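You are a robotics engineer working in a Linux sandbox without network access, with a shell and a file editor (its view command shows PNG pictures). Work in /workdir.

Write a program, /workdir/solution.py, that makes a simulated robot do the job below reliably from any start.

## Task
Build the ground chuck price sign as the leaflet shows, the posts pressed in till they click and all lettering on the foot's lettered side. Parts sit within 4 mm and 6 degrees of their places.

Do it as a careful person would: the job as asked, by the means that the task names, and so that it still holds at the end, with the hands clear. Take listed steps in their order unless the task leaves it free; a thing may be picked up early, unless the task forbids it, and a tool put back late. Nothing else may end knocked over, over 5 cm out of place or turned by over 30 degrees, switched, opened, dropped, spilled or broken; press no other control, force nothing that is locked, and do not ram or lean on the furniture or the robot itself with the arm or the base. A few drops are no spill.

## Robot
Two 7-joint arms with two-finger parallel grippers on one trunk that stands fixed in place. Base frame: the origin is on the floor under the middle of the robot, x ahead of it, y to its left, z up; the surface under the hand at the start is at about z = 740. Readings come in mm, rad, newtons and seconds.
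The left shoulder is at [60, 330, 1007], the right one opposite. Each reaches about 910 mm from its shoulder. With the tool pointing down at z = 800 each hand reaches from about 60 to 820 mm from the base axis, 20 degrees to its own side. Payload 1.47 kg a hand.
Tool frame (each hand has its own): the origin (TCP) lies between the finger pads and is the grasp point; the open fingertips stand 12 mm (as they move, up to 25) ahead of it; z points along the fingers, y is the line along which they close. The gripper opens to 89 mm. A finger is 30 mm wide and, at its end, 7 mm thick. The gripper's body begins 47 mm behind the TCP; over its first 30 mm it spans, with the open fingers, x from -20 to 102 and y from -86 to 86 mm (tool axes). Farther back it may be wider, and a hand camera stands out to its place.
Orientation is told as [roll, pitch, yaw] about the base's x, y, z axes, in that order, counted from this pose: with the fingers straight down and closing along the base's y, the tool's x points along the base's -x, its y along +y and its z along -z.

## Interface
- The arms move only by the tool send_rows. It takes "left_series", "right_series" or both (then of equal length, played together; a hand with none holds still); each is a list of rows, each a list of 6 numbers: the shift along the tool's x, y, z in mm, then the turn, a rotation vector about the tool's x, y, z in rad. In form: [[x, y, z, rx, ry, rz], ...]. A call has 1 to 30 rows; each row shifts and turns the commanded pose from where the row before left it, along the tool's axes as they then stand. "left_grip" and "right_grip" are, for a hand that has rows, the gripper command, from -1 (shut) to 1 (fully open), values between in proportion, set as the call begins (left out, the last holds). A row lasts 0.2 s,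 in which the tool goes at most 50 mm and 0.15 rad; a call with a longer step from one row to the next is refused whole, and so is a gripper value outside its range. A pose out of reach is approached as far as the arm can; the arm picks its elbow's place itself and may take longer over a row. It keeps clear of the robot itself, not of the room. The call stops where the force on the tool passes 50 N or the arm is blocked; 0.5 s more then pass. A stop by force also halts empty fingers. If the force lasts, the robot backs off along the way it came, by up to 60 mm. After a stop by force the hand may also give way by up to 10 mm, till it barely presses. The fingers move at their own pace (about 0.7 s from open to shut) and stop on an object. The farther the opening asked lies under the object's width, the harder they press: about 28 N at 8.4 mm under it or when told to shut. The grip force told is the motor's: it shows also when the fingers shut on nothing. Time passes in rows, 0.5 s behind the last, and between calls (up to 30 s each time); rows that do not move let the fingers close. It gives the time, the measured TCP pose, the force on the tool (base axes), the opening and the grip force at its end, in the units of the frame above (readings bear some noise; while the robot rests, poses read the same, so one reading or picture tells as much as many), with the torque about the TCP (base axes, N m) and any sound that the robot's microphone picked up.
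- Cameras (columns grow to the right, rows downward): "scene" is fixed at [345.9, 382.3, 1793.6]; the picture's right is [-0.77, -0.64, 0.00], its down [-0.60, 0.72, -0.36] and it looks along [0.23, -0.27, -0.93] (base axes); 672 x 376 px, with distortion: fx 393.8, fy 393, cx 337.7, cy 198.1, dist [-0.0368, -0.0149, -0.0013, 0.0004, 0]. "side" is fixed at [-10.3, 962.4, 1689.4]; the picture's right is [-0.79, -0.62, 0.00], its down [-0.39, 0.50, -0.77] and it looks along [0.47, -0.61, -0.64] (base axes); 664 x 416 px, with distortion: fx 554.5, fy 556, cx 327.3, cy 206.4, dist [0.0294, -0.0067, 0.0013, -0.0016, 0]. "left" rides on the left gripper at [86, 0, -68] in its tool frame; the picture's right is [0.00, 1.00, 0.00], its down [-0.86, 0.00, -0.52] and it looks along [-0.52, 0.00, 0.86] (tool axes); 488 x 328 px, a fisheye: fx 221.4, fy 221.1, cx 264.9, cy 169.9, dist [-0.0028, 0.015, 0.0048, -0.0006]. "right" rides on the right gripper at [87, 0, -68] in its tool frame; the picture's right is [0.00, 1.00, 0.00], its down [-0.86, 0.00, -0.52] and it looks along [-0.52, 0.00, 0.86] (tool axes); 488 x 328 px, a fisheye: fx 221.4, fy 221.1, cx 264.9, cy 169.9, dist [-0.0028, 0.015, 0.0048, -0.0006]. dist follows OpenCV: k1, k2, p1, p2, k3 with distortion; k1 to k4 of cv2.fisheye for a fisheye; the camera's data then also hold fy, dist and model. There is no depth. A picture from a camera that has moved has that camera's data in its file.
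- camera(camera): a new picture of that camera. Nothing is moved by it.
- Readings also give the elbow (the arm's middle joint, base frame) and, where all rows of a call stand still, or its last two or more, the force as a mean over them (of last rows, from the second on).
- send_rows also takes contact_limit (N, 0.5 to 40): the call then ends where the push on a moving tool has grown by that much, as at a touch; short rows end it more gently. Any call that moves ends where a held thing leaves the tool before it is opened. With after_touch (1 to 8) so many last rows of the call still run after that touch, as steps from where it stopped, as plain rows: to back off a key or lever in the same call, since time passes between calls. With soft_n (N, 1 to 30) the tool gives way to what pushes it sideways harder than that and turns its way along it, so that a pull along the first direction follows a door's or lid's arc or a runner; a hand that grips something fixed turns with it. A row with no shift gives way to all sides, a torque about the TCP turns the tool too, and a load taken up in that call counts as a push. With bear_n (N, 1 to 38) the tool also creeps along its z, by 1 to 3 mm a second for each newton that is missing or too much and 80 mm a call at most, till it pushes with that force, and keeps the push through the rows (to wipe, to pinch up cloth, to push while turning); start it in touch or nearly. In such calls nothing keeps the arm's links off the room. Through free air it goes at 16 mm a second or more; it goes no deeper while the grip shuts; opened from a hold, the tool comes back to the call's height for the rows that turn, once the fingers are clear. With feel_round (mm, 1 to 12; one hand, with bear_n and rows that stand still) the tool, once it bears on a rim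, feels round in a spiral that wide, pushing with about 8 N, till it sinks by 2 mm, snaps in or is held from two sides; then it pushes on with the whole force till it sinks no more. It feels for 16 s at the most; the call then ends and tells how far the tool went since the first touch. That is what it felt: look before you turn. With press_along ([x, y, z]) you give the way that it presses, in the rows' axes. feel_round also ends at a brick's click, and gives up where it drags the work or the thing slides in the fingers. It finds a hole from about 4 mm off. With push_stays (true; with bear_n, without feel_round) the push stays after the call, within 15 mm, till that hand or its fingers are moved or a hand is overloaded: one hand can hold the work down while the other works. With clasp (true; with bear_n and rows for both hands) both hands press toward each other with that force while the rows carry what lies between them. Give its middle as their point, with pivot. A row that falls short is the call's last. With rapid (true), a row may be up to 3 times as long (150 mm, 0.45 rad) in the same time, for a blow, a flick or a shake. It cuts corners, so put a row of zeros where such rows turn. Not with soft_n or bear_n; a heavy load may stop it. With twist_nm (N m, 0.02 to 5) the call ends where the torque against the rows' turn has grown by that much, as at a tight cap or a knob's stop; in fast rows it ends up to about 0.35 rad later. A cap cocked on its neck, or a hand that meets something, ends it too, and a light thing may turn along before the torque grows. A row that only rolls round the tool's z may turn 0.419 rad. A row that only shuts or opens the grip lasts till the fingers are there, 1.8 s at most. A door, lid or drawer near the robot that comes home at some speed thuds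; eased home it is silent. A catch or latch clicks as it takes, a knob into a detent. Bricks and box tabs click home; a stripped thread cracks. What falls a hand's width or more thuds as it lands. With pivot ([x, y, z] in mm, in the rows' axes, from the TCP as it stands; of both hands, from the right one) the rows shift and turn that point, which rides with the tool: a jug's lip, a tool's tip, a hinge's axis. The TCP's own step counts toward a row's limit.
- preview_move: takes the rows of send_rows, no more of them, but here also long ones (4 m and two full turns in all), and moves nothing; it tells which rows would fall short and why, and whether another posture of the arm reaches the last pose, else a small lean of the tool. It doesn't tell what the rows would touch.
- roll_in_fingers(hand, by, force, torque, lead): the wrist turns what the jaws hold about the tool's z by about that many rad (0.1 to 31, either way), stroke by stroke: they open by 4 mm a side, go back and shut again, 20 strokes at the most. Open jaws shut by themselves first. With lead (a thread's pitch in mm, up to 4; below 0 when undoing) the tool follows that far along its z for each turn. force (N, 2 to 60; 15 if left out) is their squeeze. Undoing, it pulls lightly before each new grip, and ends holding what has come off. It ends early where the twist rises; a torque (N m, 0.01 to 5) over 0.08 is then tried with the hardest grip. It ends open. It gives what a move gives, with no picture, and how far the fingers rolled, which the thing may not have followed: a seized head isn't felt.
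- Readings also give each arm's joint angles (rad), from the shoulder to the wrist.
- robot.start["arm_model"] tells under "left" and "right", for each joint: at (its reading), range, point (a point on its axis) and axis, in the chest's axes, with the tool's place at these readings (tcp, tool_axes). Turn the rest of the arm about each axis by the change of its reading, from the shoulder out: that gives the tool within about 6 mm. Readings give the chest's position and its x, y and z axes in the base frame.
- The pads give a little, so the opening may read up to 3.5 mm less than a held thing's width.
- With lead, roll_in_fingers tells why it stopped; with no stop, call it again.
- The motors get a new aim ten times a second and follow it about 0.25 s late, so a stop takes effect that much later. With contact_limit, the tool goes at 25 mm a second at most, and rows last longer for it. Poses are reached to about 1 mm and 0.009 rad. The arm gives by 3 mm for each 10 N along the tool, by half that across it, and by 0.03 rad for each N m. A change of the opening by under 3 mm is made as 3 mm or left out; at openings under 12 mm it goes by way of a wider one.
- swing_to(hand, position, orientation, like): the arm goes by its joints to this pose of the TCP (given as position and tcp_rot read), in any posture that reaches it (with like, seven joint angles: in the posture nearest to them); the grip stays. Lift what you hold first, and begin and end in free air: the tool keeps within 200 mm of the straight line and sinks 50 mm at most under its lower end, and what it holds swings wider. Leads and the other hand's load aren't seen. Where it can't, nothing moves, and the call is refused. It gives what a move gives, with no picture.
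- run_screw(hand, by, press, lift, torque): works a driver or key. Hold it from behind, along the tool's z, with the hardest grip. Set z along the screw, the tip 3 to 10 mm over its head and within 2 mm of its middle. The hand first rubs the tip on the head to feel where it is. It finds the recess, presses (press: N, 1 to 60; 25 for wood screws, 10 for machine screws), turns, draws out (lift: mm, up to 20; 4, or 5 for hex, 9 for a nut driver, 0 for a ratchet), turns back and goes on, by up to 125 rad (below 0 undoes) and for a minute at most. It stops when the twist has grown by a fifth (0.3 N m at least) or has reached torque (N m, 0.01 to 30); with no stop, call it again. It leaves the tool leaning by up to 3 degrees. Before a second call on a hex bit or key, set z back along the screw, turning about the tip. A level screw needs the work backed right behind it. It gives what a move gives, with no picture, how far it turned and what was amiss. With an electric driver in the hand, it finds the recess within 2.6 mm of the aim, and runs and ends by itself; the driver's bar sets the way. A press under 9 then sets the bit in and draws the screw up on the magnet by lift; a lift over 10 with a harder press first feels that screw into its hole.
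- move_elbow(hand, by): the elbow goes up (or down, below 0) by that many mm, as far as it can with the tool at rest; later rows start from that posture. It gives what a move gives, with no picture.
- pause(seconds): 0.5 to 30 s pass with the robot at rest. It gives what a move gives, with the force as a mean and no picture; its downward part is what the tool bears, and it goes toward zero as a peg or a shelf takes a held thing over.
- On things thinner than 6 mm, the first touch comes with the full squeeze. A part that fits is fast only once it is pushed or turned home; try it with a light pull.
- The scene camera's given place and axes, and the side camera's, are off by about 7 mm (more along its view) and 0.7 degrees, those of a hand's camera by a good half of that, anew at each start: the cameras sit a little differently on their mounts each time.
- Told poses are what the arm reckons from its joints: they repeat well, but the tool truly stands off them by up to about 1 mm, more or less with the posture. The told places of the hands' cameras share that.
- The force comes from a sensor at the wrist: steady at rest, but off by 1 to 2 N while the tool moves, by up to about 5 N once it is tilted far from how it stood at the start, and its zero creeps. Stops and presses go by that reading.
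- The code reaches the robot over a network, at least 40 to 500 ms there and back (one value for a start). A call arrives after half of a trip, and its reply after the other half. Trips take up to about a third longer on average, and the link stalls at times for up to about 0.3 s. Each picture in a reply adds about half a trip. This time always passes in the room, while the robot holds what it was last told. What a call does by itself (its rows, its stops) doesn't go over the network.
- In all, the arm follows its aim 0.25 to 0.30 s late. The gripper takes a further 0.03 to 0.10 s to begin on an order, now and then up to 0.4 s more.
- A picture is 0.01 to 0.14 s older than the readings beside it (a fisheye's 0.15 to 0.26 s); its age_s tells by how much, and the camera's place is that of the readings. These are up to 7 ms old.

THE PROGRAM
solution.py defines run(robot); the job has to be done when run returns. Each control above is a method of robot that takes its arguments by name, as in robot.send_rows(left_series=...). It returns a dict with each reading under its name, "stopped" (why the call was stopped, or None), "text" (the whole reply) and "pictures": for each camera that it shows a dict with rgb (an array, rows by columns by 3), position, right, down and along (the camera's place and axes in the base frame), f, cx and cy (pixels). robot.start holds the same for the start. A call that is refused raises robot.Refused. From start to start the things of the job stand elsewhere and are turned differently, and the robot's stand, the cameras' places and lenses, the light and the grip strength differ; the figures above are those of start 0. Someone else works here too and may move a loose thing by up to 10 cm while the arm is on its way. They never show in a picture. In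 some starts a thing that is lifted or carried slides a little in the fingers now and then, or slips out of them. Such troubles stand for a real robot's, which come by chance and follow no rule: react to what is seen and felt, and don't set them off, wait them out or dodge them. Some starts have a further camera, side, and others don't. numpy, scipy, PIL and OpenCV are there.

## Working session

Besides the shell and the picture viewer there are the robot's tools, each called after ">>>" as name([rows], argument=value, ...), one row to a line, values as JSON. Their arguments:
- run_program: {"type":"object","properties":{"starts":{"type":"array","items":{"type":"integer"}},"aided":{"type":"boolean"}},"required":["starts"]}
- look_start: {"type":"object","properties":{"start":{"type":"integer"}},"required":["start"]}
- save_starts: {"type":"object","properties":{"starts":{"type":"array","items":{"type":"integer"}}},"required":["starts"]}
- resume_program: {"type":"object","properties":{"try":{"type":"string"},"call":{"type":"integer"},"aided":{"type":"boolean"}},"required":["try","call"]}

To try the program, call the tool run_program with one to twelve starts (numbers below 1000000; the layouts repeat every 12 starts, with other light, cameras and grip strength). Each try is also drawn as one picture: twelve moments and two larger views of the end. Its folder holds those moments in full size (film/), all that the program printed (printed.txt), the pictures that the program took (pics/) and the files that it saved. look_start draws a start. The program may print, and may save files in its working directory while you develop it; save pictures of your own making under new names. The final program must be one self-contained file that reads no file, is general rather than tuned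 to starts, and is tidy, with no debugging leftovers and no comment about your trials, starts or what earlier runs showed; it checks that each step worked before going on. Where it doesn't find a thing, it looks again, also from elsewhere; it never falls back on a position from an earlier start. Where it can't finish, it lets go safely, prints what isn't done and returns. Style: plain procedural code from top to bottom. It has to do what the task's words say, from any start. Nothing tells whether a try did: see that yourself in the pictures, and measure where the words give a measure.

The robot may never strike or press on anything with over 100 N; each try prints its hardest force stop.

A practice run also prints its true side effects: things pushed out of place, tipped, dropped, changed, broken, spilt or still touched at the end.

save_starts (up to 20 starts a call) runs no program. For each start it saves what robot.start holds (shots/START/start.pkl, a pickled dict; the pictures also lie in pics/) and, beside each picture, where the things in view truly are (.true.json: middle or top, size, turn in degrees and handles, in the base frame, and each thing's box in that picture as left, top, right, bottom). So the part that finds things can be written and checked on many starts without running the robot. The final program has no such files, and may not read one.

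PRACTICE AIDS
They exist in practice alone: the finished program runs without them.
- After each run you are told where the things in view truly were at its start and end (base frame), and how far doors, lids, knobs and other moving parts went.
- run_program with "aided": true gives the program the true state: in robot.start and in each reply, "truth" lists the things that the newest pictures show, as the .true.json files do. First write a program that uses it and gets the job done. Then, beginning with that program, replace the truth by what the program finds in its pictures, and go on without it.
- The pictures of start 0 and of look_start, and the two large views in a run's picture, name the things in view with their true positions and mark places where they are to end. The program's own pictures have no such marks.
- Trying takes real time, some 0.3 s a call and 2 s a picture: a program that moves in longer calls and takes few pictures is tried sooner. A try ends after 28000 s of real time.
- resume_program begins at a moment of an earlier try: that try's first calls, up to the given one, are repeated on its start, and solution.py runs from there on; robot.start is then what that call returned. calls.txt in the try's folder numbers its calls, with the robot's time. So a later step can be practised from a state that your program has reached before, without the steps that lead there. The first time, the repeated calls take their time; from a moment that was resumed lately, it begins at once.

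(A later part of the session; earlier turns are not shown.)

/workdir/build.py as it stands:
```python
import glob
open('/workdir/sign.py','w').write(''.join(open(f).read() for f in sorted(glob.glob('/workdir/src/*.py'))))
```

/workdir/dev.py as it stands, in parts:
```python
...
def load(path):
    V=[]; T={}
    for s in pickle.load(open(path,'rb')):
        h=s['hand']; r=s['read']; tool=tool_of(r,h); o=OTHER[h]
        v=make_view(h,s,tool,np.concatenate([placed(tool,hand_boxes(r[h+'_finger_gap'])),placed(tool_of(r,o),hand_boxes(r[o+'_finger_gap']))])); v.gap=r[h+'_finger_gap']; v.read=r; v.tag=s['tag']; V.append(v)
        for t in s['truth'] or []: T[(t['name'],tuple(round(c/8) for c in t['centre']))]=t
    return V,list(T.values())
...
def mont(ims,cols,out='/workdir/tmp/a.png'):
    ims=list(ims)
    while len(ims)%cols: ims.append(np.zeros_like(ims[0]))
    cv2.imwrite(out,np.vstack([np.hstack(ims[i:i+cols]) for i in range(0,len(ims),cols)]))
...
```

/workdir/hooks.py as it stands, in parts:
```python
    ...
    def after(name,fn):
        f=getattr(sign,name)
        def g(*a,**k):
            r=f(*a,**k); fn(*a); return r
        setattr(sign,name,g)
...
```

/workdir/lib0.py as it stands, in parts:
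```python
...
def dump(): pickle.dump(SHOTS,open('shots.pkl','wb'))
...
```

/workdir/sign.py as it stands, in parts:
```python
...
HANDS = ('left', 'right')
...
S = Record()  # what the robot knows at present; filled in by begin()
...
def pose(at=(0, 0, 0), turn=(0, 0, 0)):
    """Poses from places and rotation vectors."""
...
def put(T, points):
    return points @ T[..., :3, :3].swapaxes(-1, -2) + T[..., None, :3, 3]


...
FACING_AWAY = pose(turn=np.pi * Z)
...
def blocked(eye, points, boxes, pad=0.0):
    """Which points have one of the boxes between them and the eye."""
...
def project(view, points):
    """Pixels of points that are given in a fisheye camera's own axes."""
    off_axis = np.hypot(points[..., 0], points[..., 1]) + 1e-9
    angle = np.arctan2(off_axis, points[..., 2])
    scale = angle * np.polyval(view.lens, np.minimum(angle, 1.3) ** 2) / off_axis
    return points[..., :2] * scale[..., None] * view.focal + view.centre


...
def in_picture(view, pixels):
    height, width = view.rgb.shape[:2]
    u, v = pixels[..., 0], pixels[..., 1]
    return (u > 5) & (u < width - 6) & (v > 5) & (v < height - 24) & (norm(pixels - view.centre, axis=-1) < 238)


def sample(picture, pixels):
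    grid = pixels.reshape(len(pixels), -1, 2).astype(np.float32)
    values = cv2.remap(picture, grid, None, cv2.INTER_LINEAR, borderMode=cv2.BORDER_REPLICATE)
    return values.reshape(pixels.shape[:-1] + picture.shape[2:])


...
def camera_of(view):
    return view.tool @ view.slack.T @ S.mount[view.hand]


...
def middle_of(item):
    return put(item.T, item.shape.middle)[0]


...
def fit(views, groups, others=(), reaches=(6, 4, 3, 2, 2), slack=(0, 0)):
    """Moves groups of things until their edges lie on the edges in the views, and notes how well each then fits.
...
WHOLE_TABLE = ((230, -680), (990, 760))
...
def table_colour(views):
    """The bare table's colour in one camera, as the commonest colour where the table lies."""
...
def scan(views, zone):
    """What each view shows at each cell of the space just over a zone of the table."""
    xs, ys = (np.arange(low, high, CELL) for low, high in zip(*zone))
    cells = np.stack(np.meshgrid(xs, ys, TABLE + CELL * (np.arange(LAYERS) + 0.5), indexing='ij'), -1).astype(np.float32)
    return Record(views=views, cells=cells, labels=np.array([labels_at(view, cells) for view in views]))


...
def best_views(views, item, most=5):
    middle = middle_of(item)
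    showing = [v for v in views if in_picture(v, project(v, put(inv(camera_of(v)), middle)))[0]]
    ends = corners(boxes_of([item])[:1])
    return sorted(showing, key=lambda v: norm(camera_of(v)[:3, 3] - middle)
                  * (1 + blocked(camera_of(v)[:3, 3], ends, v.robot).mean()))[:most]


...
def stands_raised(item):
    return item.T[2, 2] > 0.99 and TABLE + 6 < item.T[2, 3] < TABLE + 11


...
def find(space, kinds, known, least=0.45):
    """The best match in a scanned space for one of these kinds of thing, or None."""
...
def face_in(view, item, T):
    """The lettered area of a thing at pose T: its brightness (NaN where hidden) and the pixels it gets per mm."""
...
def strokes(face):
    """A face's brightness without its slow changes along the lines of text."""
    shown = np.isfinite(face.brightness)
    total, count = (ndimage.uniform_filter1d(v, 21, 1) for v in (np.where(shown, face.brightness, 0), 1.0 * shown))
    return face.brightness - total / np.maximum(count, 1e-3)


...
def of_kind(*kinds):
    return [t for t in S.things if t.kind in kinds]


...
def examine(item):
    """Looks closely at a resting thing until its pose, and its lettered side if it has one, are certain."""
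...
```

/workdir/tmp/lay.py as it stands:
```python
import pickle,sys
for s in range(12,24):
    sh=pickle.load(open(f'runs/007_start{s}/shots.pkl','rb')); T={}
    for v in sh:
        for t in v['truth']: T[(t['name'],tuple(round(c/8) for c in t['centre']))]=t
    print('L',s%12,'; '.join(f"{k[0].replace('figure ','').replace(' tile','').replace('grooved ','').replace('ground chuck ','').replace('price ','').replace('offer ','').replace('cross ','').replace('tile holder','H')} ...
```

```bash
cd /workdir && cat src/h_*.py src/i_*.py; cat wrap.py hooks.py lg
```

```text
# ---------------------------------------------------------------- handling parts

IN_FINGERS = (4, 1, 4, 0.015, 0.1, 0.015)  # how far a held part may be off, in the tool's axes
SIGN_DOUBT = (1.0, 1.0, 0.01, 1e-4, 1e-4, 0.005)
TOOL_DOUBT = (0.8, 0.004)


def creep(hand, goal, limit):
    """Moves slowly in a straight line and stops at a touch of `limit` newtons."""
    return straight(hand, goal, 5.0, contact_limit=limit)


def close_on(hand, item, grip, width):
    """Shuts the fingers, and tells whether they have found a part of that width."""
    set_gap(hand, 0)
    if width - 4.5 < gap_now(hand) < width + 2.5:
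        S.held[hand] = Record(item=item, grip=grip, width=width)
    return S.held[hand] is not None


def let_go(hand, spare=SPARE_GAP):
    width, S.held[hand] = S.held[hand].width, None
    set_gap(hand, width + spare)


def get_clear(hand):
    """Draws a hand back from whatever it is close to."""
    tool, boxes, fixed = tool_now(hand), load_boxes(hand), surroundings(hand)
    if clearance(placed(tool, boxes), fixed) < 15:
        way = max((Z, -tool[:3, 2], unit(Z - tool[:3, 2])),
                  key=lambda w: clearance(placed(pose(np.outer((10, 25, 60), w)) @ tool, boxes), fixed).sum())
        creep(hand, pose(60 * way) @ tool, 12)


def pick_up(item, places):
    """Takes a resting part that is to go to one of these places, and lifts it."""
    plan = plan_pick(item, places)
    if plan is None:
        item.tried.append((None, None))
        raise Setback(f'no hand can reach the {item.kind}')
    hand = plan.hand
    item.tried.append((hand, plan.index))
    set_gap(hand, plan.width + plan.spare)
    travel(hand, plan.posture)
    seen = best_fit(look(hand), [thing(item.kind, item.T)], [t for t in S.things if t is not item], (2, 2, 0.01, 1e-4, 1e-4, 0.01))
    if seen.seen > 12 and (seen.quality < 0.25 or norm(middle_of(seen) - middle_of(item)) > 5):
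        raise Setback(f'the {item.kind} has moved')
    item.T = item.home = seen.T
    goal = item.T @ plan.grip
    straight(hand, pose(RISE * Z) @ goal)
    creep(hand, goal, 6)
    if norm(step_between(tool_now(hand), goal)[:3]) > 3 or not close_on(hand, item, plan.grip, plan.width):
        set_gap(hand, plan.width + plan.spare)
        shift(hand, RISE * Z)
        raise Setback(f'the {hand} hand missed the {item.kind}')
    S.held[hand].grip = inv(item.T) @ tool_now(hand)
    if creep(hand, pose(RISE * Z) @ goal, 20):
        raise Setback(f'the {item.kind} caught on something')


def measure_held(hand, views):
    """Finds how a part sits in the fingers, in which it may have slid."""
    held, tool = S.held[hand], tool_now(hand)
    slides = [np.eye(4)] + [T for s in (1, -1) for T in (pose(7 * s * X), pose(7 * s * Z), pose(turn=0.15 * s * Y))]
    best = best_fit(views, [thing(held.item.kind, tool @ slide @ inv(held.grip)) for slide in slides],
                    [t for t in S.things if t is not held.item], IN_FINGERS, (8, 5, 3, 2, 2), tool)
    if best.quality > 0.2:
        held.item.T, held.grip = best.T, inv(best.T) @ tool
    return best.quality


def show(hand):
    """Holds a part's lettered face before the other hand's camera, and reads it."""
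    held, item = S.held[hand], S.held[hand].item
    toward = unit(np.array([-0.1, -np.sign(S.arm[hand].points[1, 1]), 0.3]))
    T = meeting_poses(item)
    cost = unhandiness(hand, T @ held.grip) ** 2 + 3 * (1 + T[:, :3, 1] @ toward)
    k = cheapest(cost, 80)
    rated = postures(hand, T[k] @ held.grip, 0 * Z, load_boxes(hand), obstacles(), 35)
    for n in cheapest(rated.cost + cost[k] + effort(hand, rated.inner), 4):
        travel(hand, rated.inner[n])
        if view_of([OTHER[hand]], face_points(item, item.T), -item.T[:3, 1], 0.5, (170, 230)):
            views = look(*HANDS)
            measure_held(hand, views)
            read_lettering(item, views)
            held.grip = inv(item.T) @ tool_now(hand)
            if item.sign:
                return
    raise Setback(f'the {item.kind} could not be read')


def hand_over(giver, plan):
    """Passes the held part to the other hand."""
    held, taker = S.held[giver], OTHER[giver]
    item = held.item
    set_gap(taker, plan.width + SPARE_GAP)
    travel(giver, plan.giving)
    travel(taker, plan.taking, make_way=False)
    measure_held(giver, look(*HANDS))
    if room_for_two(held.grip, held.width, Record(T=plan.grip[None], width=np.array([plan.width])))[0] < 1:
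        raise Setback(f'the {item.kind} has slid in the fingers')
    goal = item.T @ plan.grip
    straight(taker, goal @ pose(-RISE * Z))
    creep(taker, goal, 5)
    if norm(step_between(tool_now(taker), goal)[:3]) > 4 or not close_on(taker, item, plan.grip, plan.width):
        set_gap(taker, plan.width + SPARE_GAP)
        straight(taker, goal @ pose(-RISE * Z))
        raise Setback(f'the {taker} hand missed the {item.kind}')
    let_go(giver)
    straight(giver, tool_now(giver) @ pose(-60 * Z))


def lay_down(hand, at_home):
    """Lays the held part on a free spot within easy reach, or back where it was."""
    held, item = S.held[hand], S.held[hand].item
    rests = np.array([resting(item.kind, rest @ flip, TABLE) for rest in (ON_FACE, ON_SIDE, UPRIGHT) for flip in (UPRIGHT, FACING_AWAY)])
    rests = rests[(rests @ held.grip)[:, 2, 2] < -0.3]
    spots = np.array([pose([x, y, 0], a * Z) for x, y, a in product((380, 440, 500), range(-400, 401, 50), np.arange(8) * np.pi / 4)])
    T = np.concatenate([item.home[None], (spots[:, None] @ rests).reshape(-1, 4, 4)])
    middles = put(T, item.shape.middle)[:, 0]
    room = clearance(placed(T, item.shape.boxes), obstacles()[len(ROOM):], 70)
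    cost = np.where(room > 20, abs(middles - [440, 0, TABLE]) @ [0.004, 0.002, 0.2] - room / 25, np.inf)
    cost[0] = -10 if at_home else 10
    k = np.union1d(cheapest(cost, 200), [0])
    rated = postures(hand, T[k] @ held.grip, RISE * Z, finger_room(held.width, 8), obstacles(), -1.5)
    for n in cheapest(rated.cost + cost[k], 1):
        travel(hand, rated.outer[n])
        creep(hand, pose(-3 * Z) @ T[k[n]] @ held.grip, 4)
        break
    else:
        creep(hand, pose((TABLE - tool_now(hand)[2, 3]) * Z) @ tool_now(hand), 4)
    let_go(hand, 8)
    shift(hand, RISE * Z)


def measure_sign(views):
    """Fits the sign, as far as it is built, to the views; returns how well it fits."""
    fit(views, [(S.sign, SIGN_DOUBT)], S.things, (5, 4, 3, 2, 2), TOOL_DOUBT)
    return sum(t.quality * t.seen for t in S.sign) / (sum(t.seen for t in S.sign) + 1e-6)


def seated_pose(item, seat, height):
    return S.foot.T @ pose(height * Z) @ seat


def height_over(item, seat):
    return (inv(S.foot.T @ seat) @ item.T)[2, 3]


def take_aim(hand):
    """Measures the sign and the held part with both cameras."""
    views = look(*HANDS)
    if measure_sign(views) < 0.2:
        forget(S.foot)
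        raise Setback('the sign is not where it was')
    measure_held(hand, views)


def watch(hand, item, plan):
    """Brings the free hand's camera to where it sees the part enter its seat, across the sight of the other camera."""
    held, entry = S.held[hand], seated_pose(item, plan.seat, SEATS[item.kind][1] + 3)
    half = item.shape.boxes[0][4, :3]
    points = put(entry, np.array(list(product((-half[0], half[0]), (-half[1] - 4, half[1] + 4), (0, 12)))))
    lowered = np.concatenate([np.concatenate([link_boxes(hand, q[None])[0], placed(forward(hand, q[None])[0][0], load_boxes(hand))])
                              for q in (plan.inner, (plan.inner + plan.outer) / 2)])
    screens = np.concatenate([obstacles(), link_boxes(hand, plan.outer[None])[0], placed(entry @ held.grip, hand_boxes(held.width))])
    distances = (170, 260) if half[0] < 60 else (220, 300)
    along, front = S.foot.T[:3, 0], -S.foot.T[:3, 1]
    along = along * np.sign(along @ S.arm[OTHER[hand]].points[1])
    sights = [(2 * along + front + Z, 0.55), (-2 * along + front + Z, 0.55)] * int(abs(held.grip[0, 1]) > 0.5)
    return any(view_of([OTHER[hand]], points, facing, cone, distances, extra=lowered, screens=screens)
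               for facing, cone in sights + [(2 * front + Z, 0.7), (front + Z, 1.2)])


def put_in(hand, plan):
    """Lowers the held part into its seat and lets it go there."""
    held, item = S.held[hand], S.held[hand].item
    entry = SEATS[item.kind][1]

    def tool_at(height, offset=(0, 0)):
        return seated_pose(item, pose([*offset, 0]) @ plan.seat, height) @ held.grip

    travel(hand, plan.outer)
    watch(hand, item, plan)
    take_aim(hand)
    straight(hand, tool_at(arrival(item.kind)), 20)
    for offset in ((0, 0), (0, 0), (0, 1.5), (0, -1.5), (1.8, 0), (-1.8, 0)):
        creep(hand, tool_at(entry + 8), 8)
        take_aim(hand)
        creep(hand, tool_at(entry + 6, offset), 8)
        creep(hand, tool_at(-6, offset), 8)
        if height_over(item, plan.seat) < 4.5:
            break
        straight(hand, pose((entry + 8 - height_over(item, plan.seat)) * Z) @ tool_now(hand), 15)
    else:
        straight(hand, tool_at(arrival(item.kind)), 20)
        raise Setback(f'the {item.kind} did not go in')
    let_go(hand, plan.spare)
    shift(hand, arrival(item.kind) * Z, 25)


def sits_right(item, seat, views):
    """Whether the views show a part in its seat."""
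    measure_sign(views)
    guesses = [thing(item.kind, seated_pose(item, seat, height)) for height in (0, 6, 12)]
    best = best_fit(views, guesses, [t for t in S.things if t is not item], (1.5, 1.5, 2, 0.02, 0.02, 0.02))
    error = step_between(seated_pose(item, seat, 0), best.T)
    return best.quality > 0.25 and norm(error[:3]) < 4 and norm(error[3:]) < 0.08


def press_home(post):
    """Presses on a post's top with shut fingers until it clicks."""
    top = pose(put(post.T, post.shape.size * Z)[0]) @ pose(turn=np.arctan2(post.T[1, 0], post.T[0, 0]) * Z)
    leans = np.repeat([0, 0.25, -0.25], 4)
    tools = top @ pose(turn=np.outer(np.arange(12) * np.pi / 2, Z)) @ POINTING_DOWN @ pose(turn=np.outer(leans, X)) @ pose(-tip(0) * Z)
    rated = {hand: postures(hand, tools, 40 * Z, hand_boxes(0), obstacles(post), 5) for hand in HANDS}
    cost, hand, k = min((rated[hand].cost[k] + 8 * abs(leans[k]) + effort(hand, rated[hand].outer[k]), hand, k)
                        for hand, k in product(HANDS, range(len(tools))))
    if not np.isfinite(cost):
        raise Setback('no hand can press the post')
    set_gap(hand, 0)
    travel(hand, rated[hand].outer[k])
    straight(hand, pose(40 * Z) @ tools[k])
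    creep(hand, pose(-4 * Z) @ tools[k], 4)
    for force in (20, 29, 38, 38):
        if not S.clicks:
            act('send_rows', **{hand + '_series': [[0.0] * 6] * 10}, bear_n=force, press_along=(-tool_now(hand)[2, :3]).tolist())
    shift(hand, 40 * Z, 20)
    straight(hand, pose(40 * Z) @ tools[k])
    S.unpressed = None


# ---------------------------------------------------------------- the job

def begin(robot):
    S.robot, S.now, S.clicks, S.unpressed = robot, robot.start, 0, None
    S.arm = {hand: arm_model(robot.start, hand) for hand in HANDS}
    S.held, S.mount, S.table_colour = dict.fromkeys(HANDS), {}, {}
    S.things, S.sign, S.views, S.tours = [], [], [], 0
    S.grips = {kind: list_grips(kind) for kind in GRIP_BLOCKS}
    S.parked = {hand: inverse(hand, (pose([300, side * 560, 1040], side * np.pi / 2 * Z) @ POINTING_DOWN)[None])[0][0]
                for hand, side in zip(HANDS, (1, -1))}


def busy_hand():
    return next((hand for hand in HANDS if S.held[hand]), None)


def places_for(item, places):
    """Those of a step's open places that a part may go to."""
    if item.kind != 'tile':
        return places[:1]
    return [x for x in places if not item.sign or SLOTS.get(item.sign) == x]


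def choose(kind, places):
    """The loose part to take next. Tiles that stand in holders come last: each has to be read before it is touched."""
    def candidates():
        return [t for t in loose(kind) if places_for(t, places)]

    search(lambda: any(kind != 'tile' or not stands_raised(t) for t in candidates()))
    if not candidates():
        S.views, S.tours = [], 0
        raise Setback(f'no {kind} was found')
    return min(candidates(), key=lambda t: (kind == 'tile' and stands_raised(t), len(t.tried) // 2, norm(middle_of(t)[:2])))


def go_on(kind, places):
    """Makes the next move toward seating a part of this kind; a place that has been filled leaves the list."""
    hand = busy_hand()
    if S.unpressed:
        return press_home(S.unpressed)
    if hand is None:
        for hand in HANDS:
            park(hand)
        item = choose(kind, places)
        examine(item)
        if places_for(item, places):
            pick_up(item, places_for(item, places))
        return
    item = S.held[hand].item
    if kind == 'tile' and not item.sign:
        return show(hand)
    if not places_for(item, places):
        return lay_down(hand, at_home=True)
    x = places_for(item, places)[0]
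    if plan := plan_seating(hand, x):
        S.clicks = 0
        put_in(hand, plan)
        if not sits_right(item, plan.seat, look(*HANDS)):
            forget(item)
            raise Setback(f'the {kind} is not in its seat')
        item.T = seated_pose(item, plan.seat, 0)
        S.sign.append(item)
        places.remove(x)
        S.unpressed = item if kind == 'post' and not S.clicks else None
    elif plan := plan_handover(hand, x):
        hand_over(hand, plan)
    else:
        lay_down(hand, at_home=False)


def run(robot):
    begin(robot)
    first_look()
    examine(S.foot)
    steps = [('post', list(SOCKETS)), ('rail', [0]), ('tile', list(SLOTS.values())), ('panel', [0]), ('bar', [0]), ('flag', [0])]
    for kind, places in steps:
        setbacks = 0
        while (places or S.unpressed) and setbacks < 6:
            try:
                go_on(kind, places)
            except Setback as setback:
                print(setback)
                setbacks += 1
                for hand in HANDS:
                    get_clear(hand)
        if places:
            print('Not done:', kind, places)
            break
    for hand in HANDS:
        park(hand)
"""dev wrapper: logs calls, keeps views and truth"""
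import sys, time, pickle, traceback, functools, warnings
warnings.simplefilter('ignore')
sys.path.insert(0,'/workdir')
import numpy as np, sign
from sign import S, HANDS
np.set_printoptions(suppress=True,linewidth=200,precision=1)
LOG=None; SHOTS=[]; depth=[0]; N=[0]; TRUTH={}
def log(*a): print(' '*depth[0]+' '.join(str(x) for x in a),file=LOG,flush=True)
def brief(x):
    if isinstance(x,sign.Record) and hasattr(x,'kind'): return f'<{x.kind} {x.sign or ""} {sign.middle_of(x)} q{x.quality:.2f}>'
    if isinstance(x,(str,int,bool)) or x is None: return str(x)
    if isinstance(x,(float,np.floating)): return f'{x:.2f}'
    if isinstance(x,sign.Record): return '{'+' '.join(f'{k}={brief(v)}' for k,v in vars(x).items() if k in('cost','hand','width','spare'))+'}'
    return '.'
def trace(name):
    f=getattr(sign,name)
    @functools.wraps(f)
    def g(*a,**k):
        log('>',name,*map(brief,a)); depth[0]+=1; t0=time.process_time()
        try: r=f(*a,**k)
        except sign.Setback as e: depth[0]-=1; log('<',name,'SETBACK',e); raise
        depth[0]-=1; log('<',name,brief(r),*[brief(x) for x in a[:1] if isinstance(x,sign.Record)],f'cpu{time.process_time()-t0:.1f}'); return r
    setattr(sign,name,g)
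class Proxy:
    def __init__(s,robot): s.r=robot; s.start=robot.start; s.Refused=robot.Refused
    def __getattr__(s,name):
        def call(**k):
            N[0]+=1
            try: r=getattr(s.r,name)(**k)
            except s.r.Refused as e: log('#',N[0],name,'REFUSED',e); raise
            for t in r.get('truth') or []: TRUTH[t['name'],sum(1 for u in r['truth'][:r['truth'].index(t)] if u['name']==t['name'])]=t
            if name=='camera': s.last=r; return r
            if name!='pause':
                h=k.get('hand') or ('left' if 'left_series' in k else 'right'); extra=''
                if name=='swing_to': extra='dq%.2f'%abs(np.array(r[h+'_joint angles'])-k['like']).max()
                else: extra=f"n{len(k[h+'_series'])} "+' '.join(f'{a}={b}' for a,b in k.items() if a in('contact_limit','bear_n','soft_n'))
                log('#',N[0],name[:5],h[0],np.array(r[h+'_position']),'F',np.array(r[h+'_contact_force']),'gap',r[h+'_finger_gap'],extra,r['stopped'] or '',*[l for l in r['text'].split('\n') if 'heard' in l])
            return r
        return call
def run(robot,entry=None):
    global LOG
    LOG=open('log.txt','w'); P=Proxy(robot); t0=time.time()
    mk=sign.make_view
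    def make_view(hand,picture,tool,boxes):
        v=mk(hand,picture,tool,boxes); v.n=len(SHOTS)
        SHOTS.append(dict(hand=hand,picture={k:x for k,x in picture.items()},tool=tool,robot=boxes,call=N[0],truth=P.last.get('truth'),mount=dict(S.mount),colour=dict(S.table_colour),
            now={k:x for k,x in S.now.items() if k not in('pictures','truth')},things=[(t.kind,t.T.copy(),t.sign,t.sided,any(t is p for p in S.sign),t.quality) for t in S.things],
            held={h:(x.item.kind,x.grip.copy(),x.width) for h,x in S.held.items() if x}))
        log('@ view',v.n,hand,'call',N[0]); return v
    sign.make_view=make_view
    for n in 'first_look take_stock examine settle pick_up plan_pick measure_held measure_sign show hand_over plan_handover lay_down put_in watch sits_right press_home get_clear search'.split():
        if hasattr(sign,n): trace(n)
    import hooks; hooks.install(sys.modules[__name__],P)
    try: (entry or sign.run)(P)
    except BaseException: print(traceback.format_exc()[-900:]); log(traceback.format_exc())
    finally:
        pickle.dump(SHOTS,open('views.pkl','wb')); pickle.dump({k:v for k,v in robot.start.items() if k!='pictures'},open('start.pkl','wb'))
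        print(f'calls {N[0]} pics {len(SHOTS)} real {time.time()-t0:.0f} cpu {time.process_time():.0f} built',len(S.sign))
import numpy as np, sign
from sign import *
def nearest_truth(P,item):
    import dev
    T=[t for t in (P.last.get('truth') or []) if dev.kind_of(t['name'])==item.kind]
    return min(T,key=lambda t:norm(np.array(t['centre'])-middle_of(item)),default=None)
def install(W,P):
    def diff(item):
        t=nearest_truth(P,item)
        if t: W.log('  truth',t['name'],'est-true',middle_of(item)-t['centre'],'yaw',t['yaw'],'tilt',t['tilt'],'est yaw %.1f tilt %.1f'%(np.degrees(np.arctan2(item.T[1,0],item.T[0,0])),np.degrees(np.arccos(np.clip(item.T[2,2],-1,1)))))
    def after(name,fn):
        f=getattr(sign,name)
        def g(*a,**k):
            r=f(*a,**k); fn(*a); return r
        setattr(sign,name,g)
    after('examine',diff); after('measure_held',lambda h,v:diff(S.held[h].item)); after('measure_sign',lambda v:diff(S.foot)); after('sits_right',lambda i,s,v:diff(thing(i.kind,S.foot.T@s)))
    after('take_stock',lambda v:W.log('stock',' '.join(f'{t.kind}:{t.quality:.2f}' for t in S.things)))
    rl=sign.read_lettering
    def read_lettering(item,views):
        F=[best_face(views,item,T) for T in (item.T,item.T@FACING_AWAY)]
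        rl(item,views)
        W.log('ink',item.kind,[f and '%.3f d%.2f s%.2f'%(np.nanstd(strokes(f)),f.detail,f.shown) for f in F],item.sign)
        f=best_face(views,item,item.T); t=nearest_truth(P,item)
        if item.kind=='tile' and f and t:
            import pickle; name={'dollar':'$','three':'3','point':'.','nine':'9','eight':'8','four':'4','six':'6','seven':'7'}
            true=[v for k,v in name.items() if k in t['name']][0]; pickle.dump((true,f.brightness,f.detail),open('faces.pkl','ab'))
            if not sign.GLYPHS: item.sign=true
    sign.read_lettering=read_lettering
#!/bin/bash
# compact log: lg run [from] [to]
f=$(ls -d /workdir/runs/$1*|head -1)/log.txt
grep -v -E '^ *(> (take_stock|settle|plan_pick|plan_handover|measure_|search|get_clear|sits_right|watch)|< (search|get_clear))' $f | sed -n "${2:-1},${3:-9999}p" | sed -E 's/  +/ /g; s/\[ /[/g; s/ \]/]/g' | cut -c1-${W:-170}
```

View /workdir/tmp/a.png

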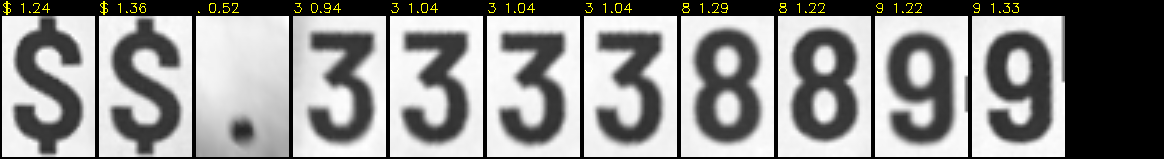

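```bash
cd /workdir && cat tmp/faces.py dev.py; python tmp/lay.py 2>&1 | head -60
```

```text
from dev import *
import glob
F=[]
for p in sorted(glob.glob('runs/*/faces.pkl')):
    f=open(p,'rb')
    while True:
        try: F.append(pickle.load(f)+(p[5:-10],))
        except EOFError: break
if __name__=='__main__':
  ims=[]
  for s,b,d,p in sorted(F,key=lambda f:f[0])[:int(sys.argv[1]) if len(sys.argv)>1 else 99]:
    im=np.nan_to_num(np.exp(b-np.nanmax(b))*255,nan=128).astype(np.uint8); im=cv2.cvtColor(cv2.resize(im,None,fx=3,fy=3),cv2.COLOR_GRAY2BGR); im=cv2.copyMakeBorder(im,16,2,2,2,0); cv2.putText(im,f'{s} {d:.2f}',(2,12),0,.45,(0,255,255),1); ims.append(im)
  mont(ims,12)
import sys; sys.path.insert(0,'/workdir')
import pickle, numpy as np, cv2, sign
from sign import *
np.set_printoptions(suppress=True,linewidth=200,precision=2)
def tool_of(r,h):
    T=pose(r[h+'_position']); T[:3,:3]=Rotation.from_euler('xyz',r[h+'_tcp_rot']).as_matrix()@POINTING_DOWN[:3,:3]; return T
def load(path):
    V=[]; T={}
    for s in pickle.load(open(path,'rb')):
        h=s['hand']; r=s['read']; tool=tool_of(r,h); o=OTHER[h]
        v=make_view(h,s,tool,np.concatenate([placed(tool,hand_boxes(r[h+'_finger_gap'])),placed(tool_of(r,o),hand_boxes(r[o+'_finger_gap']))])); v.gap=r[h+'_finger_gap']; v.read=r; v.tag=s['tag']; V.append(v)
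        for t in s['truth'] or []: T[(t['name'],tuple(round(c/8) for c in t['centre']))]=t
    return V,list(T.values())
def kind_of(n):
    for a,b in(('holder',n),(' round','spare panel'),('panel','panel'),('tile','tile'),('post','post'),('rail','rail'),('bar','bar'),('flag','flag'),('foot','foot'),('leaflet','leaflet')):
        if a in n: return b
def true_thing(t):
    k=kind_of(t['name'])
    if k not in SHAPES: return None
    T=pose(t['centre'],np.radians(t['yaw'])*Z)@pose(turn=np.radians(t['tilt'])*X)@pose(-SHAPES[k].middle)
    b=thing(k,T); b.name=t['name']; return b
def overlay(v,things,sc=2,crop=None,gam=.7):
    im=cv2.resize((255*v.rgb[:,:,::-1]**gam).astype(np.uint8),None,fx=sc,fy=sc,interpolation=cv2.INTER_CUBIC)
    for t in things:
        e=visible_edges(v,t,boxes_of([o for o in things if o is not t]))
        if len(e)<1: continue
        tm=edge_terms(v,inv(camera_of(v))@t.T,e,2)
        for p,w in zip(tm.pixels,tm.match/tm.worth): cv2.circle(im,tuple(int(round(x*16)) for x in (p+.5)*sc-.5),11,(0,255,0) if w>.4 else (255,0,255),-1,cv2.LINE_AA,4)
    return np.ascontiguousarray(im[::-1,::-1])
def mont(ims,cols,out='/workdir/tmp/a.png'):
    ims=list(ims)
    while len(ims)%cols: ims.append(np.zeros_like(ims[0]))
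    cv2.imwrite(out,np.vstack([np.hstack(ims[i:i+cols]) for i in range(0,len(ims),cols)]))
def load_run(d):
    """views of a run made with wrap.py"""
    d=d if '/' in d else __import__('glob').glob(f'/workdir/runs/{d}*')[0]
    sh=pickle.load(open(d+'/views.pkl','rb')); st=pickle.load(open(d+'/start.pkl','rb'))
    class R: start=st
    begin(R); V=[]
    for n,s in enumerate(sh):
        v=make_view(s['hand'],s['picture'],s['tool'],s['robot']); v.s=s; v.n=n; V.append(v)
    S.mount=dict(sh[-1]['mount']); S.table_colour=dict(sh[-1]['colour'])
    return V
def restore(v):
    s=v.s; S.now=s['now']; S.things=[]; S.sign=[]
    for k,T,sg,sd,built,q in s['things']:
        t=thing(k,T); t.sign=sg; t.sided=sd; t.quality=q; t.home=T; S.things.append(t)
        if built: S.sign.append(t)
    S.foot=of_kind('foot')[0] if S.things else None; S.held=dict.fromkeys(HANDS)
    for h,(k,g,w) in s['held'].items():
        S.held[h]=Record(item=min(loose(k),key=lambda t:norm(t.T-tool_now(h)@inv(g))),grip=g,width=w)
def truths(v): return [b for b in map(true_thing,v.s['truth'] or []) if b]
L 0 bar 733,433 y-88; dollar 381,-215 y12 t90; eight 730,-96 y175 t90; nine 710,24 y-95 t90; three 586,-316 y-175 t90; flag holder 725,142 y-111; post 817,-51 y-82; post 825,-110 y-82; panel 594,387 y-87; ground round panel 508,430 y-90; flag 725,142 y-111; panel holder 508,430 y-90; panel holder 594,387 y-87; point 588,-197 y-106; rail 663,366 y91; sign foot 608,100 y-90; H 528,-230 y-90; H 633,-230 y-90
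L 1 bar 746,345 y-90; dollar 400,-152 y-87 t90; eight 886,-245 y137 t90; nine 403,-106 y119 t90; three 681,-311 y5 t90; flag holder 727,-96 y-73; post 738,-295 y-90; post 738,-235 y-90; panel 606,301 y-93; ground round panel 508,330 y-90; flag 727,-96 y-73; panel holder 508,330 y-90; panel holder 606,301 y-93; point 465,12 y100 t90; rail 688,382 y100; sign foot 608,0 y-90; H 528,-330 y-90; H 633,-330 y-90
L 2 bar 735,459 y-95; dollar 819,-206 y147 t90; eight 421,-7 y179 t90; nine 558,-439 y47 t90; three 625,-403 y59; flag holder 742,101 y-116; post 728,-196 y-94; post 732,-136 y-94; panel 599,466 y-83; ground round panel 508,430 y-90; flag 742,101 y-116; panel holder 508,430 y-90; panel holder 599,466 y-83; point 580,-252 y-167 t90; rail 676,472 y-90; sign foot 608,100 y-90; H 528,-230 y-90; H 633,-230 y-90
L 3 bar 754,362 y-91; dollar 423,-86 y120 t90; eight 631,-562 y102 t90; nine 457,52 y122 t90; three 383,-342 y-72 t90; flag holder 718,12 y-100; post 726,-179 y-75; post 741,-237 y-75; panel 607,333 y-83; ground round panel 508,330 y-90; flag 718,12 y-100; panel holder 508,330 y-90; panel holder 607,333 y-83; point 815,-1 y-48 t90; post holder 750,-271 y-75; rail 693,395 y101; sign foot 608,0 y-90; H 528,-330 y-90; H 633,-330 y-90
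L 4 bar 730,313 y-92; dollar 426,-289 y7 t90; eight 330,-70 y-44 t90; nine 849,-278 y-128 t90; three 588,-310 y51; flag holder 724,78 y-112; post 716,-312 y-94; post 720,-252 y-94; panel 583,282 y-87; ground round panel 508,330 y-90; flag 724,78 y-112; panel holder 508,330 y-90; panel holder 583,282 y-87; point 566,-520 y126 t90; rail 652,280 y-94; sign foot 608,0 y-90; H 528,-330 y-90; H 633,-330 y-90
L 5 bar 740,426 y-95; dollar 633,-61 y-95 t90; eight 413,-95 y-167 t90; nine 688,-413 y162 t90; three 404,-212 y6 t90; flag holder 724,174 y-87; post 842,-74 y-93; post 845,-14 y-93; panel 596,446 y-82; ground round panel 508,430 y-90; flag 724,174 y-87; panel holder 508,430 y-90; panel holder 596,446 y-82; point 461,53 y-63 t90; rail 681,385 y-87; sign foot 608,100 y-90; H 528,-230 y-90; H 633,-230 y-90
L 6 bar 739,444 y-85; dollar 386,-45 y-111 t90; eight 628,-337 y-76 t90; nine 523,133 y-9 t90; three 731,68 y-173 t90; flag holder 723,192 y-103; post 761,-113 y-92; post 763,-53 y-92; panel 592,535 y-94; ground round panel 508,530 y-90; flag 723,192 y-103; panel holder 508,530 y-90; panel holder 592,535 y-94; point 482,255 y-171 t90; rail 670,564 y82; sign foot 608,200 y-90; H 514,-165 y-80; H 633,-130 y-90
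L 7 bar 734,300 y-87; dollar 461,-58 y-129 t90; eight 702,-247 y3 t90; nine 716,-60 y-167 t90; three 374,-109 y27 t90; flag holder 722,59 y-96; post 826,-239 y-108; post 844,-182 y-108; panel 608,356 y-87; ground round panel 508,330 y-90; leaflet 879,169 y-93; flag 722,59 y-96; panel holder 508,330 y-90; panel holder 608,356 y-87; point 361,-344 y124 t90; rail 679,275 y-84; sign foot 608,0 y-90; H 528,-330 y-90; H 633,-330 y-90
L 8 bar 765,381 y97; dollar 449,-221 y-23 t90; eight 467,-319 y64 t72; nine 481,90 y146 t90; three 608,-460 y121 t90; flag holder 755,64 y-65; post 718,-217 y-96; post 724,-158 y-96; panel 592,390 y-97; ground round panel 508,380 y-90; flag 755,64 y-65; panel holder 508,380 y-90; panel holder 592,390 y-97; point 886,-160 y22 t90; post holder 714,-252 y-96; rail 671,350 y-85; sign foot 608,50 y-90; H 528,-280 y-90; H 633,-280 y-90
L 9 bar 747,417 y-83; dollar 714,-49 y-88 t90; eight 498,-36 y-63 t90; nine 420,-73 y172 t90; three 909,-189 y159 t90; flag holder 732,91 y-100; post 726,-276 y-84; post 733,-336 y-84; panel 614,330 y-94; ground round panel 508,330 y-90; flag 732,91 y-100; panel holder 508,330 y-90; panel holder 614,330 y-94; point 426,34 y96 t90; rail 682,355 y-90; sign foot 608,0 y-90; H 528,-330 y-90; H 633,-330 y-90
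L 10 bar 755,375 y92; dollar 515,-543 y-113 t90; eight 718,-146 y136 t90; nine 481,-127 y83 t90; three 339,-83 y33 t90; flag holder 760,37 y-109; post 707,-291 y-82; post 715,-350 y-82; panel 611,301 y-99; ground round panel 508,330 y-90; flag 760,37 y-109; panel holder 508,330 y-90; panel holder 611,301 y-99; point 858,-182 y175 t90; post holder 720,-385 y-82; rail 695,331 y-95; sign foot 608,0 y-90; H 528,-330 y-90; H 633,-330 y-90
L 11 bar 754,454 y-88; dollar 471,242 y-145 t90; eight 432,-199 y-42 t90; nine 579,-149 y166 t90; three 592,-22 y85 t90; flag holder 727,169 y-114; post 811,-76 y-98; post 819,-16 y-98; panel 593,464 y-91; ground round panel 508,480 y-90; flag 727,169 y-114; panel holder 508,480 y-90; panel holder 593,464 y-91; point 455,27 y74 t90; rail 676,470 y97; sign foot 608,150 y-90; H 528,-180 y-90; H 633,-180 y-90
```

```bash
cd /workdir && cat tmp/t3.py | head -40; ls runs/007_start12 runs/011_start0
```

```text
from dev import *
import time
# offline survey on the old 12 layouts
M=pickle.load(open('tmp/mounts.pkl','rb'))
for s in map(int,sys.argv[1:]):
    V,TR=load(f'runs/007_start{s}/shots.pkl'); th=[b for b in map(true_thing,TR) if b]; V=V[:12]
    S.mount={h:M[s,h] for h in HANDS}; S.table_colour={h:table_colour([v for v in V if v.hand==h]) for h in HANDS}
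    S.foot=find(scan(V,WHOLE_TABLE),['foot'],[],.15); S.things=[S.foot]; S.sign=[S.foot]; take_stock(V); o=[]
    for b in S.things:
        if b.kind in('leaflet','post holder'): continue
        t=min([t for t in th if t.kind==b.kind],key=lambda t:norm(middle_of(t)-middle_of(b))); e=norm(middle_of(t)-middle_of(b)); a=np.degrees(np.arccos(np.clip(t.T[:3,2]@b.T[:3,2],-1,1)))
        if e>2.5 or a>6: o.append(f'{t.name} e{e:.1f} a{a:.0f} q{b.quality:.2f}')
    print(s,len(S.things),o)
runs/007_start12:
calls.txt
film
film.png
pics
printed.txt
shots.pkl
solution.py

runs/011_start0:
calls.txt
faces.pkl
film
film.png
log.txt
pics
printed.txt
solution.py
start.pkl
views.pkl
```

```bash
cd /workdir && cat > tmp/g1.py <<'E'
from dev import *
M=pickle.load(open('tmp/mounts.pkl','rb'))
out=[]; L=[]
name={'dollar':'$','three':'3','point':'.','nine':'9','eight':'8','four':'4','six':'6','seven':'7'}
for s in range(12,24):
    V,TR=load(f'runs/007_start{s}/shots.pkl'); th=[b for b in map(true_thing,TR) if b]
    S.mount={h:M[s,h] for h in HANDS}; S.table_colour={h:table_colour([v for v in V if v.hand==h]) for h in HANDS}
    S.things=th; S.sign=[]
    for b in th:
        if b.kind=='tile' and b.T[2,2]>.9:
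            fit(best_views(V,b),[([b],(1,1,1,.01,.01,.02))],th)
            for T in (b.T,b.T@FACING_AWAY):
                fs=[face_in(v,b,T) for v in V]; fs=[f for f in fs if f.shown>.95 and f.detail>.35]
                f=max(fs,key=lambda f:f.detail,default=None)
                if f and np.nanstd(strokes(f))>.1: out.append(([v for k,v in name.items() if k in b.name][0],f.brightness,f.detail,str(s)))
    lf=[t for t in TR if t['name']=='leaflet']
    print(s,[(t['centre'],t['yaw'],t['size']) for t in lf][:1])
pickle.dump(out,open('tmp/faces_old.pkl','wb'))
print([(o[0],round(o[2],2)) for o in out])
E
./py tmp/g1.py
```

```text
12 []
13 []
14 []
15 []
16 []
17 []
18 []
19 [([879.0, 169.0, 873.0], -93.0, [420.0, 193.0, 265.0])]
20 []
21 []
22 []
23 []
[('6', np.float64(0.35)), ('7', np.float64(0.42)), ('7', np.float64(0.42)), ('7', np.float64(0.36)), ('7', np.float64(0.42)), ('7', np.float64(0.41)), ('4', np.float64(0.35)), ('7', np.float64(0.36)), ('7', np.float64(0.41)), ('7', np.float64(0.36)), ('7', np.float64(0.36)), ('7', np.float64(0.41))]
```

```bash
cd /workdir && cat > tmp/g2.py <<'E'
from dev import *
M=pickle.load(open('tmp/mounts.pkl','rb'))
ims=[]
for s in range(12,24):
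    V,TR=load(f'runs/007_start{s}/shots.pkl')
    S.mount={h:M[s,h] for h in HANDS}; S.table_colour={h:table_colour([v for v in V if v.hand==h]) for h in HANDS}
    S.things=[]; S.sign=[]
    it=find(scan(V[:12],WHOLE_TABLE),['leaflet'],[],0)
    if it.T[0,1]<0: it.T=it.T@FACING_AWAY
    F=it.T@pose(-96*Y,-.47*X)
    g=np.array([[x,0,z] for z in np.arange(297,0,-1.) for x in np.arange(-210,210,1.)]); P=put(F,g)
    def q(v):
        px=project(v,put(inv(camera_of(v)),P[::97])); return (in_picture(v,px)&~blocked(camera_of(v)[:3,3],P[::97],v.robot)).mean()**2/norm(camera_of(v)[:3,3]-P.mean(0))
    v=max(V,key=q); im=sample(v.rgb,project(v,put(inv(camera_of(v)),P)).reshape(297,420,2))
    ims.append((im[:,:,::-1]**.8*255).astype(np.uint8)); print(s,middle_of(it),it.quality)
mont(ims,4)
E
./py tmp/g2.py
```

```text
12 [894.62 330.42 872.85] 0.6228439698838818
13 [888.56 302.26 872.85] 0.6356617118441019
14 [917.78 360.77 872.85] 0.6022456740306547
15 [909.87 355.4  872.85] 0.5888211692575969
16 [891.13 242.51 872.85] 0.5965622275430135
17 [905.75 370.91 872.85] 0.5792177323403493
18 [900.28 540.14 872.85] 0.6539007736822067
19 [881.06 168.81 872.85] 0.5071309565078428
20 [921.68 340.19 872.85] 0.6456905755453866
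21 [921.86 335.7  872.85] 0.6178442399817177
22 [916.99 337.96 872.85] 0.59520361936869
23 [909.24 461.14 872.85] 0.5613094091215418
```

View /workdir/tmp/a.png

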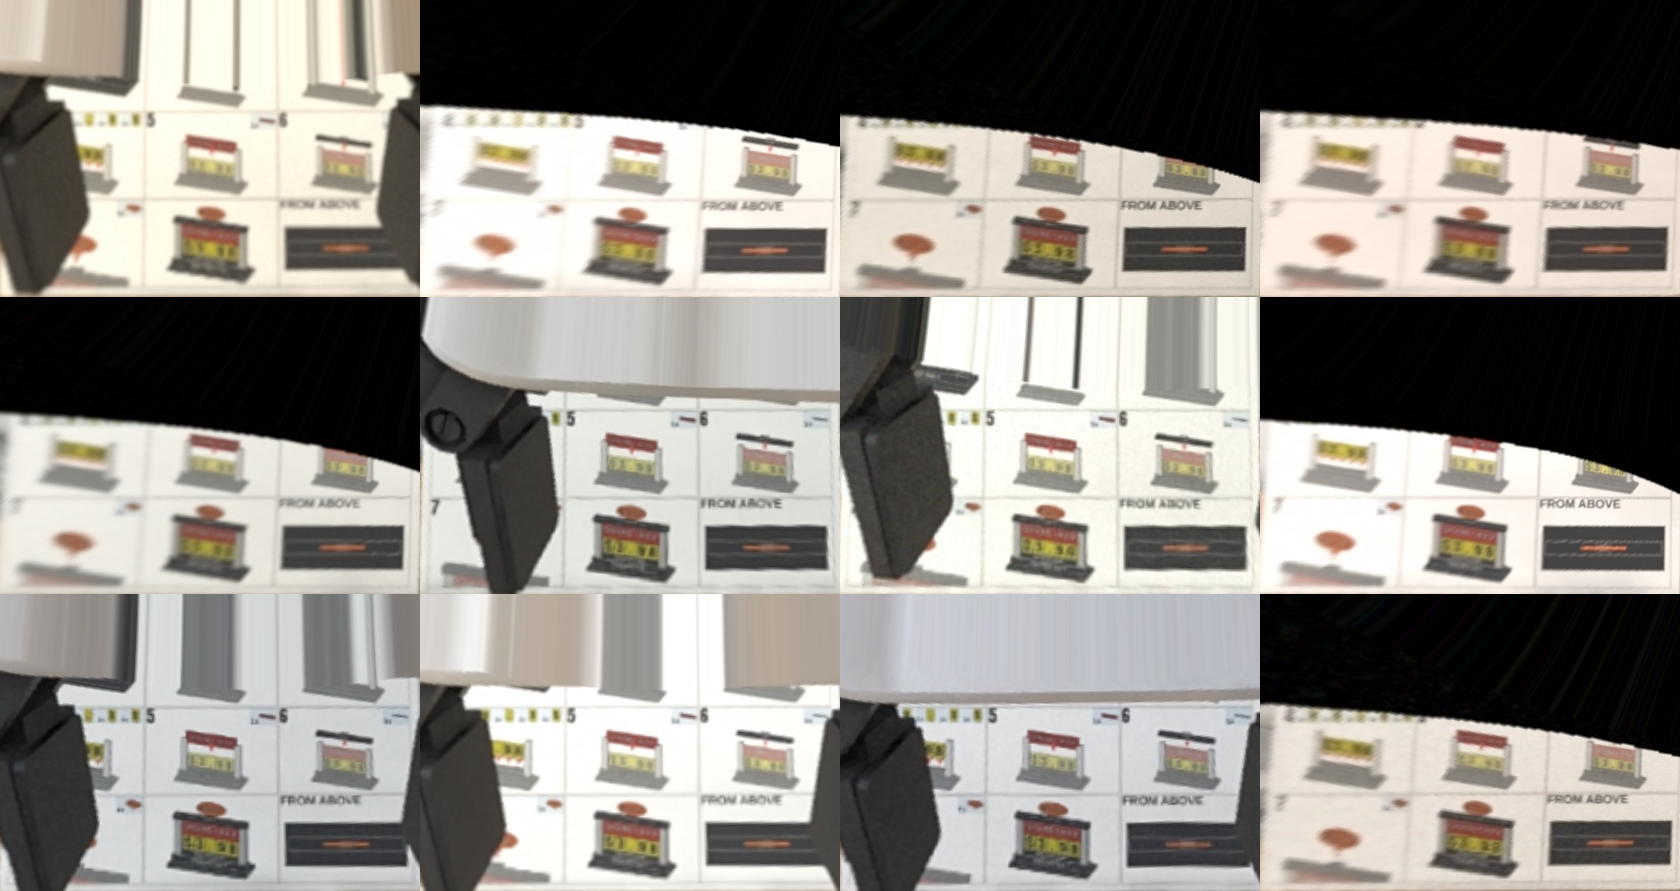

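```bash
cd /workdir && cat >> hooks.py <<'E'
    if not sign.GLYPHS:
        def distract():
            for t in [t for t in of_kind('tile') if stands_raised(t)]:
                try: sign.examine(t)
                except Setback: pass
        after('first_look',distract)
E
python build.py; cat solution.py
```

```text
import sys
sys.path.insert(0,'/workdir')
from wrap import run
```

>>> run_program(starts=[1,2], aided=true)

```text
start 1: the program ran to its end; ended at 1399 s after 825 calls; force stops 0; side effects: none; picture: runs/012_start1/film.png
truly, at the start (base frame, mm): price rail middle [688.0, 382.0, 751.0], turned 100.0 degrees; dollar tile middle [400.0, -152.0, 746.0], turned -87.0 degrees; figure three tile middle [681.0, -311.0, 746.0], turned 5.0 degrees; point tile middle [465.0, 12.0, 746.0], turned 100.0 degrees; figure nine tile middle [403.0, -106.0, 746.0], turned 119.0 degrees; figure eight tile middle [885.0, -245.0, 746.0], turned 137.0 degrees; ground chuck panel middle [606.0, 300.0, 774.0], turned -93.0 degrees; cross bar middle [746.0, 345.0, 755.0], turned -90.0 degrees; offer flag middle [726.0, -96.0, 777.0], turned -73.0 degrees; grooved post middle [738.0, -235.0, 828.0], turned -90.0 degrees; grooved post middle [738.0, -295.0, 828.0], turned -90.0 degrees; figure four tile middle [528.0, -298.0, 781.0], turned -90.0 degrees; ground round panel middle [508.0, 330.0, 774.0], turned -90.0 degrees; figure seven tile middle [633.0, -298.0, 781.0], turned -90.0 degrees; tile holder middle [528.0, -330.0, 750.0], turned -90.0 degrees; panel holder middle [508.0, 330.0, 748.0], turned -90.0 degrees
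truly, at the end (base frame, mm): price rail middle [608.0, -1.0, 787.0], turned -90.0 degrees; dollar tile middle [608.0, 77.0, 818.0], turned -90.0 degrees; figure three tile middle [608.0, 38.0, 818.0], turned -90.0 degrees; point tile middle [608.0, -1.0, 818.0], turned -90.0 degrees; figure nine tile middle [608.0, -40.0, 818.0], turned -90.0 degrees; figure eight tile middle [609.0, -79.0, 818.0], turned -90.0 degrees; ground chuck panel middle [608.0, 0.0, 876.0], turned -90.0 degrees; cross bar middle [608.0, 0.0, 918.0], turned -90.0 degrees; offer flag middle [608.0, 0.0, 949.0], turned 90.0 degrees; grooved post middle [608.0, 115.0, 835.0], turned -91.0 degrees; grooved post middle [608.0, -115.0, 835.0], turned -90.0 degrees; figure six tile middle [528.0, -426.0, 780.0], turned -90.0 degrees; ground round panel middle [508.0, 330.0, 774.0], turned -90.0 degrees; panel holder middle [508.0, 330.0, 748.0], turned -90.0 degrees; figure four tile middle [528.0, -298.0, 781.0], turned -90.0 degrees; tile holder middle [528.0, -330.0, 750.0], turned -90.0 degrees
calls 825 pics 163 real 1235 cpu 134 built 12

start 2: the program ran to its end; ended at 1168 s after 643 calls; force stops 0; side effects: none; picture: runs/012_start2/film.png
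truly, at the start (base frame, mm): price rail middle [676.0, 472.0, 751.0], turned -90.0 degrees; dollar tile middle [819.0, -206.0, 746.0], turned 147.0 degrees; figure three tile middle [625.0, -403.0, 772.0], turned 59.0 degrees; point tile middle [580.0, -252.0, 746.0], turned -167.0 degrees; figure nine tile middle [558.0, -439.0, 746.0], turned 47.0 degrees; figure eight tile middle [421.0, -7.0, 746.0], turned 179.0 degrees; ground chuck panel middle [599.0, 466.0, 774.0], turned -83.0 degrees; cross bar middle [735.0, 459.0, 755.0], turned -95.0 degrees; offer flag middle [742.0, 101.0, 777.0], turned -116.0 degrees; grooved post middle [732.0, -136.0, 828.0], turned -94.0 degrees; grooved post middle [728.0, -196.0, 828.0], turned -94.0 degrees; figure four tile middle [528.0, -198.0, 781.0], turned -90.0 degrees; tile holder middle [528.0, -230.0, 750.0], turned -90.0 degrees; figure six tile middle [528.0, -326.0, 780.0], turned -90.0 degrees; figure seven tile middle [633.0, -198.0, 781.0], turned -90.0 degrees; tile holder middle [633.0, -230.0, 750.0], turned -90.0 degrees
truly, at the end (base frame, mm): price rail middle [608.0, 101.0, 787.0], turned -90.0 degrees; dollar tile middle [609.0, 180.0, 818.0], turned -91.0 degrees; figure three tile middle [608.0, 141.0, 818.0], turned -89.0 degrees; point tile middle [580.0, -252.0, 746.0], turned -167.0 degrees; figure nine tile middle [609.0, 62.0, 818.0], turned -90.0 degrees; figure eight tile middle [608.0, 23.0, 818.0], turned -90.0 degrees; ground chuck panel middle [599.0, 466.0, 774.0], turned -83.0 degrees; cross bar middle [735.0, 459.0, 755.0], turned -95.0 degrees; offer flag middle [742.0, 101.0, 777.0], turned -116.0 degrees; grooved post middle [608.0, 215.0, 835.0], turned -90.0 degrees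; grooved post middle [608.0, -15.0, 835.0], turned -90.0 degrees; ground round panel middle [508.0, 430.0, 774.0], turned -90.0 degrees; panel holder middle [508.0, 430.0, 748.0], turned -90.0 degrees; figure six tile middle [528.0, -326.0, 780.0], turned -90.0 degrees; panel holder middle [599.0, 466.0, 748.0], turned -83.0 degrees
the right hand missed the tile
the tile is not where it was
no hand can reach the tile
no hand can reach the tile
no hand can reach the tile
no hand can reach the tile
Not done: tile [0]
calls 643 pics 135 real 958 cpu 123 built 8
```

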